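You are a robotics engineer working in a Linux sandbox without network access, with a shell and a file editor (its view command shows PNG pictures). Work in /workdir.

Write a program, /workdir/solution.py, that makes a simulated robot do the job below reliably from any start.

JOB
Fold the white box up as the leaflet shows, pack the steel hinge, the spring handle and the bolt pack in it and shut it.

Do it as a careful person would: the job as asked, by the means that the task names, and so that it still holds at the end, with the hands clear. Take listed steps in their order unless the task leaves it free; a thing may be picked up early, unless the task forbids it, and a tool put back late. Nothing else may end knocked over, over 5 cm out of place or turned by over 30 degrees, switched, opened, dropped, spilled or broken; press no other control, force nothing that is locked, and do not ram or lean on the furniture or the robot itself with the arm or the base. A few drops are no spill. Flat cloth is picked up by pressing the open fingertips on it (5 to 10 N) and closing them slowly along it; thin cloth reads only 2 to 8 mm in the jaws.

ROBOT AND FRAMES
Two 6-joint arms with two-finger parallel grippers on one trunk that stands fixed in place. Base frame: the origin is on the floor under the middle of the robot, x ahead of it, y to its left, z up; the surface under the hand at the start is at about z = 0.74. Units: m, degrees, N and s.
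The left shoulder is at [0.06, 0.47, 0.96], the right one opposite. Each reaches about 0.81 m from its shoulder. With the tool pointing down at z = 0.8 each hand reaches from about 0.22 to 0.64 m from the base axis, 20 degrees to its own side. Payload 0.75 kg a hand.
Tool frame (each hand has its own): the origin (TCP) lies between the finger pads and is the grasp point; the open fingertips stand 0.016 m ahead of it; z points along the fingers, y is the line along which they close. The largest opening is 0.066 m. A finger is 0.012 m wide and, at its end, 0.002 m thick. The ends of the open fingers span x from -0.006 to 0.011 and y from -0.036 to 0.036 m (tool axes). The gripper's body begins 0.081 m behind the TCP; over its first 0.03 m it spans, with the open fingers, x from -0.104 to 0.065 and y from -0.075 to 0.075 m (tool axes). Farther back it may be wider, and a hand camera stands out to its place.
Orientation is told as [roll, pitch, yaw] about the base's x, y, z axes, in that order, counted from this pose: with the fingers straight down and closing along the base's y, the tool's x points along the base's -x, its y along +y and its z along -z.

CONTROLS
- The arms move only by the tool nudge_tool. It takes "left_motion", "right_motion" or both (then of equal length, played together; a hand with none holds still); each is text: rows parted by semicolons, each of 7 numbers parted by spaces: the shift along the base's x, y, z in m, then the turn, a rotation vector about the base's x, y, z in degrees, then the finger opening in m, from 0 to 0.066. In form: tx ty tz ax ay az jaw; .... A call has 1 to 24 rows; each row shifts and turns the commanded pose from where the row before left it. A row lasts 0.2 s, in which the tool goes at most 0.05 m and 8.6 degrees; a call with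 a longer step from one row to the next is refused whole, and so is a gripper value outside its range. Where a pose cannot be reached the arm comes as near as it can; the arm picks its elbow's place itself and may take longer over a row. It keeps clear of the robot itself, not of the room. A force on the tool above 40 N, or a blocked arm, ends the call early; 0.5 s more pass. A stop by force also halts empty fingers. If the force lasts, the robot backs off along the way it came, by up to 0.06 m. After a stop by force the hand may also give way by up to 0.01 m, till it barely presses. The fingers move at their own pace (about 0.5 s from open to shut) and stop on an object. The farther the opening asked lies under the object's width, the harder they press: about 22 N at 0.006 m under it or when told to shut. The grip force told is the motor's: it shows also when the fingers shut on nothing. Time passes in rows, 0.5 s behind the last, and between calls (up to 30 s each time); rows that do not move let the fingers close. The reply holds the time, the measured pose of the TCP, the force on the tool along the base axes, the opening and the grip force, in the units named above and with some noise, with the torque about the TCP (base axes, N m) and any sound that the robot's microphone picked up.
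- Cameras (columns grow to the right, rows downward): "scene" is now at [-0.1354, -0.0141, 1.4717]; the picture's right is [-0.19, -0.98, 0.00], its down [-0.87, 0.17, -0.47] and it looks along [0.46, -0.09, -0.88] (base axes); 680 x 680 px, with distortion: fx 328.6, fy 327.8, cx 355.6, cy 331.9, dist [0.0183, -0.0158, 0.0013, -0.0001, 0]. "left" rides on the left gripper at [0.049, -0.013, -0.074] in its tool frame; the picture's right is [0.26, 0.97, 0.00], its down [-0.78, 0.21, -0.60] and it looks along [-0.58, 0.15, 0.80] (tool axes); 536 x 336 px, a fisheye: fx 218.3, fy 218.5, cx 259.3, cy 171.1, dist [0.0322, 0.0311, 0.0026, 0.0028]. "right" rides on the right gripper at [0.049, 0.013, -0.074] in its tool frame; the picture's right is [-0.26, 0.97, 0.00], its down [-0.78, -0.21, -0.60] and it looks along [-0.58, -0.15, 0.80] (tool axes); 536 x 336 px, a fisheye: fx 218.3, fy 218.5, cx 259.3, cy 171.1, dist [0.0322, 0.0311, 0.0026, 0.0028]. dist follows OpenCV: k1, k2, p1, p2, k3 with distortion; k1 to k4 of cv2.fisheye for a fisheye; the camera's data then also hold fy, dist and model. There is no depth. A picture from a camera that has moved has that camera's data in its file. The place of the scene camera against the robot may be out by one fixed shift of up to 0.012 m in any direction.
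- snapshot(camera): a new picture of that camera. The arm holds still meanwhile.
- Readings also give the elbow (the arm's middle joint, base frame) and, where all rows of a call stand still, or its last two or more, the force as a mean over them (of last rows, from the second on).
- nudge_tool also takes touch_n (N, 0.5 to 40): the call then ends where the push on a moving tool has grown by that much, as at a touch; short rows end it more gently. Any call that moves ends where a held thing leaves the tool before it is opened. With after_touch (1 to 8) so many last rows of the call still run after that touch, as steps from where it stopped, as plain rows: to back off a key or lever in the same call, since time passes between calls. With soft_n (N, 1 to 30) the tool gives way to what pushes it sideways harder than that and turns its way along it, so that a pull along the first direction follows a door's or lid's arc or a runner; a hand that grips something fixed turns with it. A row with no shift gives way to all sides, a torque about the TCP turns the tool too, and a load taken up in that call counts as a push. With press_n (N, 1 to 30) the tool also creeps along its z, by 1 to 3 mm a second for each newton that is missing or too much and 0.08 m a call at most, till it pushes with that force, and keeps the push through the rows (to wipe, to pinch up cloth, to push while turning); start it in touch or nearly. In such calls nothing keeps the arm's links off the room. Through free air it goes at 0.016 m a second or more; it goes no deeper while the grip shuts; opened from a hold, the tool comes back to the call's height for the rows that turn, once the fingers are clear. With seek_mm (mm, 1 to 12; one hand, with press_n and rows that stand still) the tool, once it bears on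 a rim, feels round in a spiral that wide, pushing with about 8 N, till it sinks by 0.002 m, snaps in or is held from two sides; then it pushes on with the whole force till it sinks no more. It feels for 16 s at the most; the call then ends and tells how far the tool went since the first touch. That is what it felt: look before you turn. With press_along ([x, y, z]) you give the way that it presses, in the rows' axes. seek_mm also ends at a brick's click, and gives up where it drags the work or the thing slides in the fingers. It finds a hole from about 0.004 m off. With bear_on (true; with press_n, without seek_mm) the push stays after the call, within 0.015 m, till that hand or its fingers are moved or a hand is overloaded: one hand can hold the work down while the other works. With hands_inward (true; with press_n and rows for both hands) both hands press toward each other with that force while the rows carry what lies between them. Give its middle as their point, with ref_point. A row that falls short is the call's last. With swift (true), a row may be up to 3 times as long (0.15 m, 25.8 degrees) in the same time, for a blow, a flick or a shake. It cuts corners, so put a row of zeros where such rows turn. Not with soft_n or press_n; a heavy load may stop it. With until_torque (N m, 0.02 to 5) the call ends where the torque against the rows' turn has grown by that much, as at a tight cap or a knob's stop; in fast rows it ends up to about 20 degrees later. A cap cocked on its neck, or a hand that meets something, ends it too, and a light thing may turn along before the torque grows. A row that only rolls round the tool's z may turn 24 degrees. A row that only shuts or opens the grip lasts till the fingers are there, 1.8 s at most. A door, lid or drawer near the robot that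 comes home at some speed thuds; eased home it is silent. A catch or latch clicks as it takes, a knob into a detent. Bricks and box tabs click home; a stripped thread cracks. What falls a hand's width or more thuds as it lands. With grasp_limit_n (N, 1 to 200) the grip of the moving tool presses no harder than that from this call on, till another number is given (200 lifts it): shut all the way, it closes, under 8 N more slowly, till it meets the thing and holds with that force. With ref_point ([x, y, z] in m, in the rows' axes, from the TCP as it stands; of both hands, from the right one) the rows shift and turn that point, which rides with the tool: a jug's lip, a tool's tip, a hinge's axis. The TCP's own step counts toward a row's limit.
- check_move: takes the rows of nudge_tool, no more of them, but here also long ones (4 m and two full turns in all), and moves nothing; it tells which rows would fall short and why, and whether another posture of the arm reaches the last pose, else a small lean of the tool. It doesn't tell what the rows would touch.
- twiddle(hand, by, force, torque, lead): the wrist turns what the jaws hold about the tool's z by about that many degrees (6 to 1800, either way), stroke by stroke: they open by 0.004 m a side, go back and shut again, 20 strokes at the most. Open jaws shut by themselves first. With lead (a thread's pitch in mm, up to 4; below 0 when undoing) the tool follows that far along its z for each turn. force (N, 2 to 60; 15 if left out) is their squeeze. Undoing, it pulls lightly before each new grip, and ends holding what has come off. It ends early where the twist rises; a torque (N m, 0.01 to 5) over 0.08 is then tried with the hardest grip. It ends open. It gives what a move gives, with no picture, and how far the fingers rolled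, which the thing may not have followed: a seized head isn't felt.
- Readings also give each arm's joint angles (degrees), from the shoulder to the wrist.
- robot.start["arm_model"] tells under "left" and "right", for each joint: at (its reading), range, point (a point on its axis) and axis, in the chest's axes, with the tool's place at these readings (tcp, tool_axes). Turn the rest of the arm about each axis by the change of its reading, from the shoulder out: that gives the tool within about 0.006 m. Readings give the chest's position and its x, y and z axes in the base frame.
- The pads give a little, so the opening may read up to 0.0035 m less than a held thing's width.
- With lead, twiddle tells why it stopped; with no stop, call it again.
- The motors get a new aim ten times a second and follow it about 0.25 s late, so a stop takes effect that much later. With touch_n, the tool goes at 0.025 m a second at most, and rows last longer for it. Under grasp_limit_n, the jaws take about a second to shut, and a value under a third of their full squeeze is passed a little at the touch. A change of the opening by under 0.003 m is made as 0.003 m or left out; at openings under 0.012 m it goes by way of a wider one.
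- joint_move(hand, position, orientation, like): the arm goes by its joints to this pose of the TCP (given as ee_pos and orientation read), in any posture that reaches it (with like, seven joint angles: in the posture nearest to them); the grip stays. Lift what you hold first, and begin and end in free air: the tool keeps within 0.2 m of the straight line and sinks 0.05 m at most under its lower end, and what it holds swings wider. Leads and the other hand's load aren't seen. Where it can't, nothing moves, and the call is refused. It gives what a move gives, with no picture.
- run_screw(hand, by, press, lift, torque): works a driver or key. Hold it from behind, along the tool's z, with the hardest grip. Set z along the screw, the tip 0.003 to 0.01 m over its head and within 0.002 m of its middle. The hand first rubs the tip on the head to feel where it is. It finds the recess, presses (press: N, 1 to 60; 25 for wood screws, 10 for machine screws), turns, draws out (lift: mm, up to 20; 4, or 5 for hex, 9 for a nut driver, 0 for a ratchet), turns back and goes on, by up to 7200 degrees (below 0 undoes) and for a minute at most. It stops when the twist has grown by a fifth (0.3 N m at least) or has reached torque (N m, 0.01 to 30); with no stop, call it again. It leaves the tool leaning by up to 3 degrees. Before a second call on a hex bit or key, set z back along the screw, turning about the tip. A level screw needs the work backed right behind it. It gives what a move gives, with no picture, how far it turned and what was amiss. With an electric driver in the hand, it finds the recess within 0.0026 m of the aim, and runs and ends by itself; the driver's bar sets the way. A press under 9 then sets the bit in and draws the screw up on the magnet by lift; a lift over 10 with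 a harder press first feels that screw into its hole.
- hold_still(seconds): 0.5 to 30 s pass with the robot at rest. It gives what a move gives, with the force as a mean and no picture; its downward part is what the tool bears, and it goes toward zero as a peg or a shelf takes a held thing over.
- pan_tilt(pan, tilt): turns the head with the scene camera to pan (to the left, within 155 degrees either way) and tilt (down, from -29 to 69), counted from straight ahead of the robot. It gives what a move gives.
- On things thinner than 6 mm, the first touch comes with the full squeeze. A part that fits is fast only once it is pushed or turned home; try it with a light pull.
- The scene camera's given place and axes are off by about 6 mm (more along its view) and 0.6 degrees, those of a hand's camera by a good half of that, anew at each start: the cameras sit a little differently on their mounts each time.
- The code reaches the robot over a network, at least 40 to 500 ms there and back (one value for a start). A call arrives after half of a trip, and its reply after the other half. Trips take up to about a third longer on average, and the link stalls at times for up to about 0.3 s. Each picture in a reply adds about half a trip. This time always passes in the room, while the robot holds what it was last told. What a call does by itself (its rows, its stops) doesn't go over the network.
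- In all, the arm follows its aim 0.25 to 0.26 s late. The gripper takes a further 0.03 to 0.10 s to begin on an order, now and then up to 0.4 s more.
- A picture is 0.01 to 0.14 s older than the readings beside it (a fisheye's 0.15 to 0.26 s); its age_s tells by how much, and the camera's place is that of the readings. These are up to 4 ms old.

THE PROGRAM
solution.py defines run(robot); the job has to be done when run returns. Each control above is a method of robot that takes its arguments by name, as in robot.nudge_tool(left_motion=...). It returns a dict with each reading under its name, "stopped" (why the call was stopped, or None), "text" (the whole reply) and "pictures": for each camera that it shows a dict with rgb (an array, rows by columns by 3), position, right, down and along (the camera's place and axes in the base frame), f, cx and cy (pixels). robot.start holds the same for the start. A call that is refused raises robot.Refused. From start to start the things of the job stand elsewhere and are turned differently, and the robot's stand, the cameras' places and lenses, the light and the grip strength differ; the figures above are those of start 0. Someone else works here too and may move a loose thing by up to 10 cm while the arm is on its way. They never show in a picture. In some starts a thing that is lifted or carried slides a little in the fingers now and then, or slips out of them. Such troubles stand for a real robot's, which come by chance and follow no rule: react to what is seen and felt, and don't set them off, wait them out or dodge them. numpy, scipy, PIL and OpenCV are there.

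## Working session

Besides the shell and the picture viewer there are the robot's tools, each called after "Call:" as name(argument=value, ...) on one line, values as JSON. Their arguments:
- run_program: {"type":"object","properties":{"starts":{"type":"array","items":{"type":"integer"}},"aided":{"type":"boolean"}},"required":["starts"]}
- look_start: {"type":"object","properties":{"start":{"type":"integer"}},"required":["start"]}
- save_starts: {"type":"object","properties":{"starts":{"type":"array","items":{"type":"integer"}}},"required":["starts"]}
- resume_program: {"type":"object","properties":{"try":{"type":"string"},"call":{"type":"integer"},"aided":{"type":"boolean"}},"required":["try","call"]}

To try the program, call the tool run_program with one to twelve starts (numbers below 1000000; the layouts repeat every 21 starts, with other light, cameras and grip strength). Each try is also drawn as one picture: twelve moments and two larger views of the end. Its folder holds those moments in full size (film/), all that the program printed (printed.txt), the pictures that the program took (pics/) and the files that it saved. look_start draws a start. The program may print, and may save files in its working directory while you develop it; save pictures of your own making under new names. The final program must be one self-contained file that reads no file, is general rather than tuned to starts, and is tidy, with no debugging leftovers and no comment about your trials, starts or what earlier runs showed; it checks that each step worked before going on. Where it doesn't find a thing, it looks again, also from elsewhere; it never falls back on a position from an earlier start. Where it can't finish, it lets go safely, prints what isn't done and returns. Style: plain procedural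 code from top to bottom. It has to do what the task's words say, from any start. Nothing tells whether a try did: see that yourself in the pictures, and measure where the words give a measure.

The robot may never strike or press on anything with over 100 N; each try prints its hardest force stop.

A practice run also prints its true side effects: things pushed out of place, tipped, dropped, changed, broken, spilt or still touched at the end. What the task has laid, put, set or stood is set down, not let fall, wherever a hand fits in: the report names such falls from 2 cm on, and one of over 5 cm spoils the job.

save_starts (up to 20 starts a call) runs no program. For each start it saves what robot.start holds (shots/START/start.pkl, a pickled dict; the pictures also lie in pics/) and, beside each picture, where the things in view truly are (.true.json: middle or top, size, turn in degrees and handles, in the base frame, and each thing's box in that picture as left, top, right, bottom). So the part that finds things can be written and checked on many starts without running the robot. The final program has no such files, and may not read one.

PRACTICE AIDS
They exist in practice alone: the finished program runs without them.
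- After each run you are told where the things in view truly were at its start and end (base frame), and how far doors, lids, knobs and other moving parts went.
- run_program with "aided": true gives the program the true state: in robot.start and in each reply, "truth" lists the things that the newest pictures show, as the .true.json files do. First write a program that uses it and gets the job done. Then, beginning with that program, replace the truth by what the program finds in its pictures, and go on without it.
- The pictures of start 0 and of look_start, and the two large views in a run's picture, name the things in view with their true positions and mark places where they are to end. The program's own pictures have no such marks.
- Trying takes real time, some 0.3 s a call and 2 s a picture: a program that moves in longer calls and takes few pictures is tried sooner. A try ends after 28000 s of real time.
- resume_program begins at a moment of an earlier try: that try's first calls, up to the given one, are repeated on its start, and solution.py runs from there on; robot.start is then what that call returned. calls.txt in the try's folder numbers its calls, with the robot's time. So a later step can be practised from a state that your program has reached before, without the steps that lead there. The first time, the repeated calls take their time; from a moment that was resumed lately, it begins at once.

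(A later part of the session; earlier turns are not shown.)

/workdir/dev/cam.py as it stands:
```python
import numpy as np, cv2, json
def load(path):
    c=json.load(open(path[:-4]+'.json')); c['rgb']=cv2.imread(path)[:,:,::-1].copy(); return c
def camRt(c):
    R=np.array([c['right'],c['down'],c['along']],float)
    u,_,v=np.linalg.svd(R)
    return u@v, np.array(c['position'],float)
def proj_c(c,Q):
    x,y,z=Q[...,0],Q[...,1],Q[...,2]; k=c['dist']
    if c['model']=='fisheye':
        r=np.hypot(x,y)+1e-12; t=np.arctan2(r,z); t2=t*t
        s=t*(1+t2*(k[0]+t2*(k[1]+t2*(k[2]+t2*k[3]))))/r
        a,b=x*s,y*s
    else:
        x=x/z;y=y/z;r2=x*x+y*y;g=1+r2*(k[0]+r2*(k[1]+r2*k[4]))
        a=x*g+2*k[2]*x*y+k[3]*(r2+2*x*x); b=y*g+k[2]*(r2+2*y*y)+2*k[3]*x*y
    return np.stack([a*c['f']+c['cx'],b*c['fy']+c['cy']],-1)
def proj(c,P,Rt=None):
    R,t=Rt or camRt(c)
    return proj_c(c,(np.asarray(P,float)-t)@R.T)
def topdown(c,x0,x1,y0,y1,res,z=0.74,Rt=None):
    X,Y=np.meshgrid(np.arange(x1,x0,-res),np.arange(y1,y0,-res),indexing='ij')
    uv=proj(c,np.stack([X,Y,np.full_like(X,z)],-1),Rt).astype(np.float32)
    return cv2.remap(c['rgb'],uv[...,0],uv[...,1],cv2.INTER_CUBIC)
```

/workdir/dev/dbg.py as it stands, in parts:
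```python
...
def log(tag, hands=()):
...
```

View /workdir/dev/m.png

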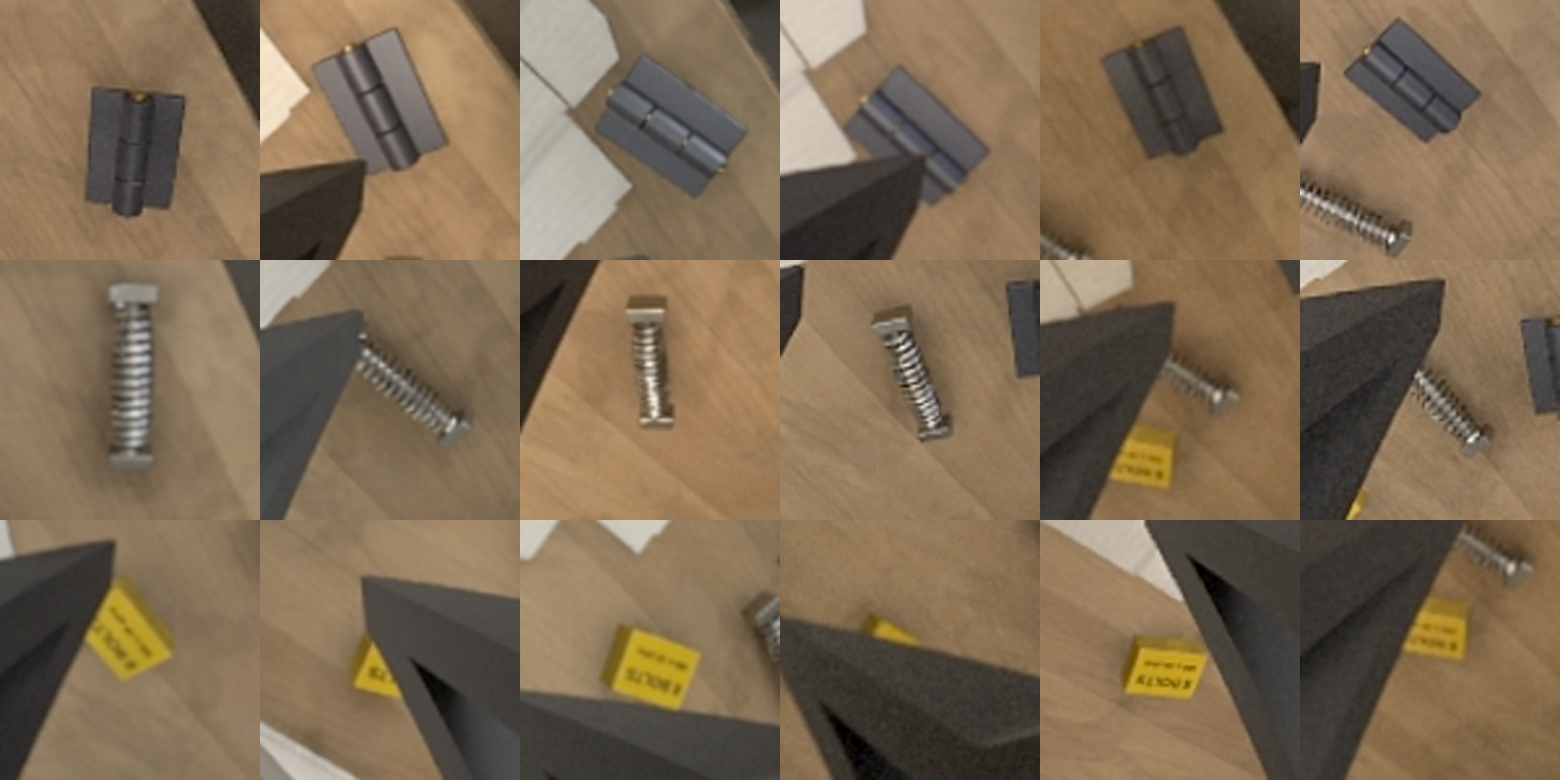

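```bash
cd /workdir/dev; python3 - <<'E'
from cam import *
import glob
np.set_printoptions(precision=2,suppress=True,linewidth=200)
rng=np.random.default_rng(0)
for s in range(20):
    o='%2d '%s
    for cn in ('scene','left'):
        f=glob.glob(f'/workdir/shots/{s}/pics/*{cn}.png')[0]; c=load(f); im=cv2.GaussianBlur(c['rgb'].astype(np.float32),(0,0),1)+4
        t={x['name']:x for x in json.load(open(f[:-4]+'.true.json'))['things']}
        def col(P):
            uv=proj(c,P).round().astype(int); k=(uv[:,0]>=0)&(uv[:,1]>=0)&(uv[:,0]<im.shape[1])&(uv[:,1]<im.shape[0]); return im[uv[k,1],uv[k,0]]
        def on(k,hx,hy,z):
            b=t[k];a=np.radians(b['yaw']);R=np.array([[np.cos(a),-np.sin(a),0],[np.sin(a),np.cos(a),0],[0,0,1]]); return col(np.array([*b['centre'][:2],z])+(rng.uniform(-1,1,(300,3))*[hx,hy,0])@R.T)
        S_,N_=rng.uniform(.1,.55,2000),rng.uniform(.24,.58,2000); A=col(np.c_[(S_+N_)*.707,(S_-N_)*.707,0*S_+.74])
        ch=np.log(A[:,2]/A[:,0]); w=np.median(A[(ch<np.percentile(ch,30))&(ch>np.percentile(ch,5))],0)
        F=lambda A:np.c_[np.log(A[:,2]/A[:,0])-np.log(w[2]/w[0]),np.log(A[:,1]/w[1])]
        o+='| w%s '%w.round()
        if cn=='scene':
            C=F(on('white box',.13,.07,.743)); C=C[C[:,1]>-.3]; o+='card %s %s '%(np.median(C,0),np.percentile(C,3,axis=0))
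            o+='deck %s '%np.median(F(col(np.c_[rng.uniform(.1,.17,99),rng.uniform(-.2,.1,99),np.full(99,.833)])),0)
            o+='bolt %s '%np.median(F(on('bolt pack',.022,.015,.76)),0)
        else:
            o+='hinge %s hand %s'%(np.median(F(on('steel hinge',.03,.02,.748)),0),np.median(F(on('spring handle',.045,.008,.755)),0))
    print(o)
E
```

```text
 0 | w[111.  81.  53.] card [0.52 0.75] [0.51 0.59] deck [ 0.55 -0.33] bolt [-1.42  0.33] | w[123.  93.  63.] hinge [ 0.64 -0.45] hand [ 0.51 -1.37]
 1 | w[109.  82.  56.] card [0.49 0.59] [0.47 0.45] deck [ 0.54 -0.4 ] bolt [-0.43  0.27] | w[128.  97.  67.] hinge [ 0.64 -0.37] hand [ 0.17 -0.31]
 2 | w[132. 100.  68.] card [0.51 0.73] [ 0.49 -0.28] deck [ 0.55 -0.33] bolt [-1.33  0.3 ] | w[139. 109.  75.] hinge [ 0.65 -0.66] hand [ 0.09 -0.15]
 3 | w[105.  78.  50.] card [0.51 0.66] [0.48 0.51] deck [ 0.54 -0.34] bolt [-1.17  0.25] | w[125.  95.  64.] hinge [ 0.66 -0.77] hand [ 0.43 -0.3 ]
 4 | w[114.  90.  63.] card [0.49 0.75] [0.48 0.66] deck [ 0.55 -0.38] bolt [-0.95  0.19] | w[109.  87.  61.] hinge [ 0.64 -0.85] hand [ 0.43 -0.01]
 5 | w[135. 101.  68.] card [0.48 0.63] [0.47 0.46] deck [ 0.52 -0.4 ] bolt [-1.08  0.25] | w[121.  97.  67.] hinge [ 0.56 -0.85] hand [ 0.01 -0.25]
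 6 | w[102.  79.  56.] card [0.49 0.63] [0.48 0.56] deck [ 0.55 -0.41] bolt [-1.19  0.27] | w[135. 107.  79.] hinge [ 0.18 -0.27] hand [-0.   -0.11]
 7 | w[107.  84.  61.] card [0.49 0.64] [0.47 0.47] deck [ 0.54 -0.31] bolt [-1.    0.22] | w[111.  92.  69.] hinge [ 0.65 -0.74] hand [ 0.37 -0.22]
 8 | w[99. 75. 48.] card [0.51 0.73] [0.5 0.6] deck [ 0.55 -0.39] bolt [-0.98  0.15] | w[125.  92.  59.] hinge [ 0.64 -0.88] hand [ 0.33 -0.2 ]
 9 | w[121.  94.  65.] card [0.49 0.63] [0.47 0.48] deck [ 0.53 -0.39] bolt [-1.27  0.28] | w[120.  90.  60.] hinge [ 0.66 -0.77] hand [ 0.   -0.63]
10 | w[105.  84.  58.] card [0.47 0.67] [0.45 0.54] deck [ 0.55 -0.4 ] bolt [-1.24  0.4 ] | w[103.  83.  58.] hinge [ 0.64 -0.37] hand [ 0.24 -0.17]
11 | w[118.  88.  59.] card [0.51 0.73] [0.04 0.13] deck [ 0.56 -0.35] bolt [-0.77 -0.05] | w[113.  82.  55.] hinge [ 0.68 -0.7 ] hand [ 0.02 -0.28]
12 | w[97. 73. 49.] card [0.51 0.78] [0.49 0.31] deck [ 0.55 -0.33] bolt [-1.2   0.27] | w[122.  91.  63.] hinge [ 0.65 -0.73] hand [ 0.16 -0.15]
13 | w[126. 102.  70.] card [0.48 0.72] [ 0.46 -0.28] deck [ 0.53 -0.3 ] bolt [-1.17  0.33] | w[136. 111.  76.] hinge [-0.01  0.01] hand [0.01 0.07]
14 | w[99. 76. 51.] card [0.49 0.76] [0.47 0.46] deck [ 0.53 -0.3 ] bolt [-1.31  0.31] | w[119.  91.  62.] hinge [ 0.66 -0.85] hand [ 0.33 -0.18]
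15 | w[126.  95.  62.] card [0.5  0.71] [0.49 0.62] deck [ 0.54 -0.37] bolt [-1.39  0.32] | w[126.  98.  65.] hinge [ 0.63 -0.49] hand [ 0.12 -0.12]
16 | w[112.  89.  60.] card [0.48 0.7 ] [0.47 0.55] deck [ 0.52 -0.34] bolt [-1.01  0.14] | w[134. 104.  71.] hinge [ 0.66 -0.8 ] hand [ 0.3  -0.48]
17 | w[102.  78.  53.] card [0.51 0.67] [0.47 0.57] deck [ 0.55 -0.35] bolt [-1.29  0.27] | w[126.  96.  67.] hinge [ 0.07 -0.09] hand [0.02 0.04]
18 | w[125.  94.  60.] card [0.5  0.54] [0.49 0.28] deck [ 0.53 -0.29] bolt [-1.51  0.24] | w[150. 109.  69.] hinge [ 0.63 -0.37] hand [ 0.34 -0.1 ]
19 | w[94. 71. 45.] card [0.51 0.67] [0.49 0.57] deck [ 0.57 -0.4 ] bolt [-0.77  0.15] | w[108.  77.  46.] hinge [ 0.62 -0.69] hand [ 0.08 -0.22]
```

```bash
cd /workdir; ls; ls dev; cat dev/core.py; cat dev/dbg.py; cat dev/mk.py
```

```text
__pycache__
dev
pics
runs
shots
solution.py
start0
an1.py
an2.py
an3.py
an4.py
an5.py
an6.py
cam.py
core.py
dbg.py
e1.py
e2.py
e3.py
e4.py
e5.py
e6.py
e6_full.py
fit0.py
g1.py
g2.py
g3.py
g4.py
g5.py
g6.py
geo.py
kin.py
lay.py
lib0.py
m.png
m0.png
m1.png
mk.py
mk.sh
mont.py
opt.py
t1.py
import cv2
import numpy as np
from scipy.ndimage import gaussian_filter, map_coordinates
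from scipy.optimize import least_squares
from scipy.spatial.transform import Rotation as Rot

HANDS = ('left', 'right')
R_DOWN = np.diag([-1.0, 1.0, -1.0])
SHOULDER = {'left': np.array([0.06, 0.47, 0.96]), 'right': np.array([0.06, -0.47, 0.96])}
UPPER, FORE, WRIST = 0.306, 0.300, 0.200
TIP = 0.016
TABLE = 0.74
OPEN = 0.066
FRICTION = np.array([0.07, 0.80, 0.45, 0.25, 0.30, 0.15])
STIFFNESS = np.array([1.05, 3.0, 3.0, 1.0, 2.0, 0.5])
ZERO = np.zeros(3)
S = {}
LOG = []


def unit(v):
    v = np.asarray(v, float)
    return v / np.linalg.norm(v)


def rot(axis, deg):
    x, y, z = unit(axis)
    K = np.array([[0, -z, y], [z, 0, -x], [-y, x, 0]])
    a = np.radians(deg)
    return np.eye(3) + np.sin(a) * K + (1 - np.cos(a)) * K @ K


def rx(deg):
    c, s = np.cos(np.radians(deg)), np.sin(np.radians(deg))
    return np.array([[1, 0, 0], [0, c, -s], [0, s, c]])


def ry(deg):
    c, s = np.cos(np.radians(deg)), np.sin(np.radians(deg))
    return np.array([[c, 0, s], [0, 1, 0], [-s, 0, c]])


def rz(deg):
    c, s = np.cos(np.radians(deg)), np.sin(np.radians(deg))
    return np.array([[c, -s, 0], [s, c, 0], [0, 0, 1]])


def fk(hand, q, frames=False):
    s = 1 if hand == 'right' else -1
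    R1 = rz(s * q[0])
    elbow = SHOULDER[hand] + R1 @ ry(q[1] + 11.31) @ [0, 0, UPPER]
    R3 = R1 @ ry(q[1] + q[2] - 90)
    wrist = elbow + FORE * R3[:, 0]
    R4 = R3 @ rx(s * q[3])
    R5 = R4 @ ry(q[4])
    R6 = R5 @ rx(s * q[5])
    R = np.c_[-R6[:, 2], R6[:, 1], R6[:, 0]]
    p = wrist + WRIST * R[:, 2]
    if frames:
        sh = SHOULDER[hand]
        return p, R, [s * np.array([0, 0, 1.0]), R1[:, 1], R1[:, 1], s * R3[:, 0], R4[:, 1], s * R5[:, 0]], [sh, sh, elbow, wrist, wrist, wrist]
    return p, R


def ik(hand, p, R):
    w = p - WRIST * R[:, 2] - SHOULDER[hand]
    far = np.linalg.norm(w)
    d = min(far, UPPER + FORE - 1e-4)
    az = np.degrees(np.arctan2(w[1], w[0]))
    a = np.degrees(np.arccos((UPPER ** 2 + d ** 2 - FORE ** 2) / (2 * UPPER * d)))
    b = np.degrees(np.arccos((UPPER ** 2 + FORE ** 2 - d ** 2) / (2 * UPPER * FORE)))
    up = 90 - np.degrees(np.arctan2(w[2], np.hypot(w[0], w[1]))) - a
    pitch = up + 90 - b
    M = (rz(az) @ ry(pitch)).T @ np.c_[R[:, 2], R[:, 1], -R[:, 0]]
    s = 1 if hand == 'right' else -1
    wrist = np.degrees([s * np.arctan2(M[1, 0], -M[2, 0]), np.arccos(np.clip(M[0, 0], -1, 1)), s * np.arctan2(M[0, 1], M[0, 2])])
    return np.r_[s * az, up - 11.31, pitch + 101.31 - up, wrist], far


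def joints(hand, rep=None):
    rep = rep or S['last']
    R = Rot.from_euler('xyz', rep[hand + '_orientation'], degrees=True).as_matrix() @ R_DOWN
    return ik(hand, np.array(rep[hand + '_ee_pos'], float), R)[0]


def actual(hand):
    return fk(hand, joints(hand) + S['offset'][hand])


def tool(az, tilt, jaw_az):
    """Fingers lean by tilt with the tips toward az; jaw_az is the heading of the tool's y before leaning."""
    return rot([np.sin(np.radians(az)), -np.cos(np.radians(az)), 0], tilt) @ rz(jaw_az - 90) @ R_DOWN


def begin(robot):
    S.update(robot=robot, last=robot.start, offset={h: np.zeros(6) for h in HANDS}, cmd={}, aim={}, way={},
             sag={'left': np.array([0, 1.15, 0.8, 0, 0.05, 0]), 'right': np.array([0, 0.85, 0.25, 0, 0.1, 0])})
    for h in HANDS:
        p, R = actual(h)
        S['aim'][h] = (p, R, OPEN, ZERO)
        place(h, p + [0, 0, 0.01], R)


def place(hand, p, R):
    pc, Rc = fk(hand, ik(hand, p, R)[0] - S['offset'][hand] - S['sag'][hand])
    e = Rot.from_matrix(Rc @ R_DOWN).as_euler('xyz', degrees=True)
    S['last'] = S['robot'].joint_move(hand=hand, position=[float(v) for v in pc], orientation=[float(v) for v in e])
    S['cmd'][hand] = (pc, Rc)
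    S['aim'][hand] = (np.array(p, float), R, S['aim'][hand][2], ZERO)
    S['way'][hand] = np.zeros(6)


def between(a, b, s):
    rv = Rot.from_matrix(b[1] @ a[1].T).as_rotvec()
    return a[0] + (b[0] - a[0]) * s, Rot.from_rotvec(rv * s).as_matrix() @ a[1]


def span(a, b, step, turn):
    angle = np.degrees(Rot.from_matrix(b[1] @ a[1].T).magnitude())
    return max(1, int(np.ceil(max(np.linalg.norm(b[0] - a[0]) / step, angle / turn) - 1e-6)))


def move(step=0.03, turn=7.0, rest=0, **kw):
    paths = {h: kw.pop(h) for h in HANDS if h in kw}
    paths = {h: [v] if isinstance(v, tuple) else v for h, v in paths.items()}
    cmds = {h: [] for h in paths}
    for k in range(max(len(v) for v in paths.values())):
        ends = {h: v[min(k, len(v) - 1)] for h, v in paths.items()}
        starts = {h: S['aim'][h] for h in paths}
        n = max(max(span(starts[h], ends[h], step, turn), int(np.linalg.norm(ends[h][3] - starts[h][3]) / 4)) for h in paths)
        for i in range(1, n + 1):
            new, old = {}, {}
            for h in paths:
                p, R = between(starts[h], ends[h], i / n)
                q = ik(h, p, R)[0]
                S['way'][h] = np.clip(S['way'][h] + (q - ik(h, *S['aim'][h][:2])[0]) / 0.15, -1, 1)
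                force = starts[h][3] + (ends[h][3] - starts[h][3]) * i / n
                S['aim'][h] = (p, R, ends[h][2], force)
                axes, points = fk(h, q, True)[2:]
                strain = np.cross(axes, p + TIP * R[:, 2] - points) @ force / STIFFNESS
                new[h] = fk(h, q - S['offset'][h] - S['sag'][h] + FRICTION * S['way'][h] + strain)
                old[h] = cmds[h][-1] if cmds[h] else S['cmd'][h]
            m = max(span(old[h], new[h], 0.049, 8.5) for h in paths)
            for h in paths:
                cmds[h] += [between(old[h], new[h], j / m) + (ends[h][2],) for j in range(1, m + 1)]
    for h in paths:
        cmds[h] += [cmds[h][-1]] * rest
    for i in range(0, len(next(iter(cmds.values()))), 24):
        args = dict(kw)
        for h in paths:
            rows = []
            for b in cmds[h][i:i + 24]:
                a = S['cmd'][h]
                row = [*(b[0] - a[0]), *Rot.from_matrix(b[1] @ a[1].T).as_rotvec(degrees=True), b[2]]
                rows.append(' '.join('%.6f' % v for v in row))
                S['cmd'][h] = b[:2]
            args[h + '_motion'] = '; '.join(rows)
        rep = S['last'] = S['robot'].nudge_tool(**args)
        record(rep)
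        if rep['stopped'] or 'out of reach' in rep['text']:
            for h in paths:
                S['cmd'][h] = fk(h, joints(h))
                S['aim'][h] = actual(h) + (S['aim'][h][2], ZERO)
            return False
    return True


def at(x, y, z, lean, heading, jaw=0.0, side=0):
    """Pose with the fingertips' middle (or the finger on that side of the tool's y) at a box place in mm."""
    c, a = S['box']
    R = tool(np.degrees(np.arctan2(lean[1], lean[0])) + a, np.hypot(*lean), heading + a)
    return (c + rz(a) @ np.array([x, y, z]) / 1000 - TIP * R[:, 2] - side * jaw / 2 * R[:, 1], R, jaw, ZERO)


def shift(h, d=ZERO, jaw=None, push=ZERO):
    p, R, j, _ = S['aim'][h]
    return (p + rz(S['box'][1]) @ d / 1000, R, j if jaw is None else jaw, rz(S['box'][1]) @ push)


def turned(pose, point, axis, deg, lift=0.0):
    """The pose swung about a line of the box (mm) and raised by lift (mm)."""
    c, a = S['box']
    o = c + rz(a) @ np.array(point, float) / 1000
    Q = rot(rz(a) @ np.array(axis, float), deg)
    return (o + Q @ (pose[0] - o) + [0, 0, lift / 1000], Q @ pose[1]) + pose[2:]


def cs(deg):
    return np.cos(np.radians(deg)), np.sin(np.radians(deg))


def grip_side(th, x, lean, jaw=0.0, r=16, rise=0.0, flip=0):
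    """The hand on the left side wall when that stands at th degrees."""
    return turned(at(x, -86.5, 1.5 + r, (lean, 0), 90 + flip, jaw), (0, -86.5, 1.5), (-1, 0, 0), th - 90, rise)


def grip_ear(sx, sy, phi, flip, jaw=0.0, z=30, r=27, side=87):
    pose = turned(at(sx * (78.3 + r), sy * 86.5, z, (0, 0), 90 + flip, jaw), (sx * 78.3, sy * 86.5, 0), (0, 0, -sx * sy), phi)
    return turned(pose, (0, sy * 86.5, 1.5), (sy, 0, 0), side - 90)

def pose_at(point, z, y, jaw=0.0):
    """Pose with the fingertips at a box place (mm), pointing along z and closing along y (box axes)."""
    c, a = S['box']
    R = rz(a) @ np.c_[np.cross(y, z), y, z]
    return (c + rz(a) @ np.array(point, float) / 1000 - TIP * R[:, 2], R, jaw, ZERO)


def lid_axes(bw, lid):
    """The lid's hinge (mm), the way along the lid and its inward normal, in box axes."""
    c, s = cs(bw + lid)
    return np.array([-81.5 - 53 * cs(bw)[0], 0, 1.5 + 53 * cs(bw)[1]]), np.array([-c, 0, s]), np.array([s, 0, c])


def grip_wing(sy, bw, lid, phi, cone, flip, jaw=0.0, back=0.0, u=112, d=27):
    hinge, along, inward = lid_axes(bw, lid)
    side = np.array([0, sy, 0])
    out = side * cs(phi)[0] + inward * cs(phi)[1]
    z = -(along * cs(cone)[0] + out * cs(cone)[1])
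    return pose_at(hinge + u * along + 82.5 * side + d * out - back * z, z, flip * np.cross(along, out), jaw)


def grip_flap(bw, lid, phi, cone, flip, jaw=0.0, back=0.0, y=0, d=18):
    hinge, along, inward = lid_axes(bw, lid)
    out = along * cs(phi)[0] + inward * cs(phi)[1]
    z = -(out * cs(cone)[0] + np.array([0, cs(cone)[1], 0]))
    return pose_at(hinge + 153 * along + [0, y, 0] + d * out - back * z, z, flip * np.cross([0, 1, 0], out), jaw)


import pickle, base64, traceback
T = {}
STATES = {}
SHORT = {'right side': 'RS', 'left side': 'LS', 'right front ear': 'RF', 'left front ear': 'LF', 'right back ear': 'RB', 'left back ear': 'LB', 'front wall': 'FW', 'wall top': 'WT', 'inner wall': 'IW', 'back wall': 'BW', 'lid': 'LID', 'left lid wing': 'LW', 'right lid wing': 'RW', 'lid flap': 'FL'}
def slim(rep): return {k: v for k, v in rep.items() if k not in ('pictures', 'text')}
class Proxy:
    def __init__(s, r): s.r = r; s.start = r.start; s.Refused = r.Refused
    def __getattr__(s, k):
        def f(**kw):
            rep = getattr(s.r, k)(**kw); S['calls'] = S.get('calls', 0) + 1
            truth(rep)
            if k == 'snapshot': LOG.append({'snap': kw['camera'], 'n': S['calls'], 'pic': rep['pictures'][kw['camera']], 'rep': slim(S['last']), 'T': dict(T)})
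            elif k != 'check_move':
                odd = [l[:200] for l in rep['text'].split('\n') if l and not l.startswith(('clock', 'left_', 'right_', 'chest', 'head', 'stops so far')) and 'joints allow' not in l]
                if odd: print('   !!', S['calls'], odd)
            return rep
        return f
def record(rep): pass
def snap(c): return S['robot'].snapshot(camera=c)['pictures'][c]
def truth(rep=None):
    for t in (rep or S['last']).get('truth', []): T[t['name'].replace('white box ', '')] = t
    return T
def true_box():
    t = truth()['white box']; a = t['yaw'] - 90.0
    return np.array([t['centre'][0], t['centre'][1], 0.74]), (a + 180) % 360 - 180
def ang(k): return truth()[[n for n, v in SHORT.items() if v == k][0]]['now']
def log(tag, hands=()):
    t = truth(); r = S['last']
    if 'white box' not in t: return print(tag)
    c, a = true_box()
    s = '%3d %-7s s%.0f n%.0f a%.0f%s |' % (S['calls'], tag, (c[0] + c[1]) * 707.1, (c[0] - c[1]) * 707.1, a, ' TILT%s' % t['white box']['tilt'] if t['white box']['tilt'] else '')
    s += ' '.join('%s%.0f' % (v, t[k]['now']) for k, v in SHORT.items() if k in t and abs(t[k]['now']) > 0.9)
    for h in HANDS:
        if h[0] not in hands: continue
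        p, R = actual(h); pc = S['aim'][h][0]
        f = lambda v: ','.join('%.0f' % x for x in v)
        s += ' | %s %s e %s F %s j%.0f' % (h[0], f(rz(-a) @ (p + TIP * R[:, 2] - c) * 1000), f(rz(-a) @ (p - pc) * 1000), f(rz(-a) @ r[h + '_contact_force']), r[h + '_opening'] * 1000)
    print(s)
def run(robot):
    robot = Proxy(robot); todo = list(STAGES)
    if RESUME:
        S.update(pickle.loads(base64.b64decode(RESUME[1]))); S.update(robot=robot, last=robot.start)
        todo = RESUME[2] or todo[todo.index(RESUME[0]):]
        snap('scene')
    else:
        S['robot'] = robot; S['last'] = robot.start
    try:
        for name in todo:
            STATES[name] = pickle.dumps({k: v for k, v in S.items() if k not in ('robot', 'last')})
            globals()[name]()
        STATES['end'] = pickle.dumps({k: v for k, v in S.items() if k not in ('robot', 'last')})
    except Exception: print(traceback.format_exc()[-700:])
    pickle.dump(LOG, open('log.pkl', 'wb')); pickle.dump(STATES, open('states.pkl', 'wb'))
#!/usr/bin/env python3
"""mk.py files... [-r RUN STAGE] [-t stage,stage]"""
import sys,pickle,base64,glob,py_compile,argparse
a=argparse.ArgumentParser();a.add_argument('files',nargs='+');a.add_argument('-r',nargs=2);a.add_argument('-t');a=a.parse_args()
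src=''.join(open('/workdir/dev/'+f).read() for f in a.files)
if a.r:
    d=sorted(glob.glob('/workdir/runs/%s*'%a.r[0]))[0]; st=pickle.load(open(d+'/states.pkl','rb'))[a.r[1]]
    src+='\nRESUME = %r\n'%((a.r[1],base64.b64encode(st).decode(),a.t.split(',') if a.t else None),)
    print('try',d.split('/')[-1],'call',pickle.loads(st)['calls'])
else: src+='\nRESUME = None\n'+('STAGES = %r\n'%a.t.split(',') if a.t else '')
open('/workdir/solution.py','w').write(src); py_compile.compile('/workdir/solution.py',doraise=True)
```

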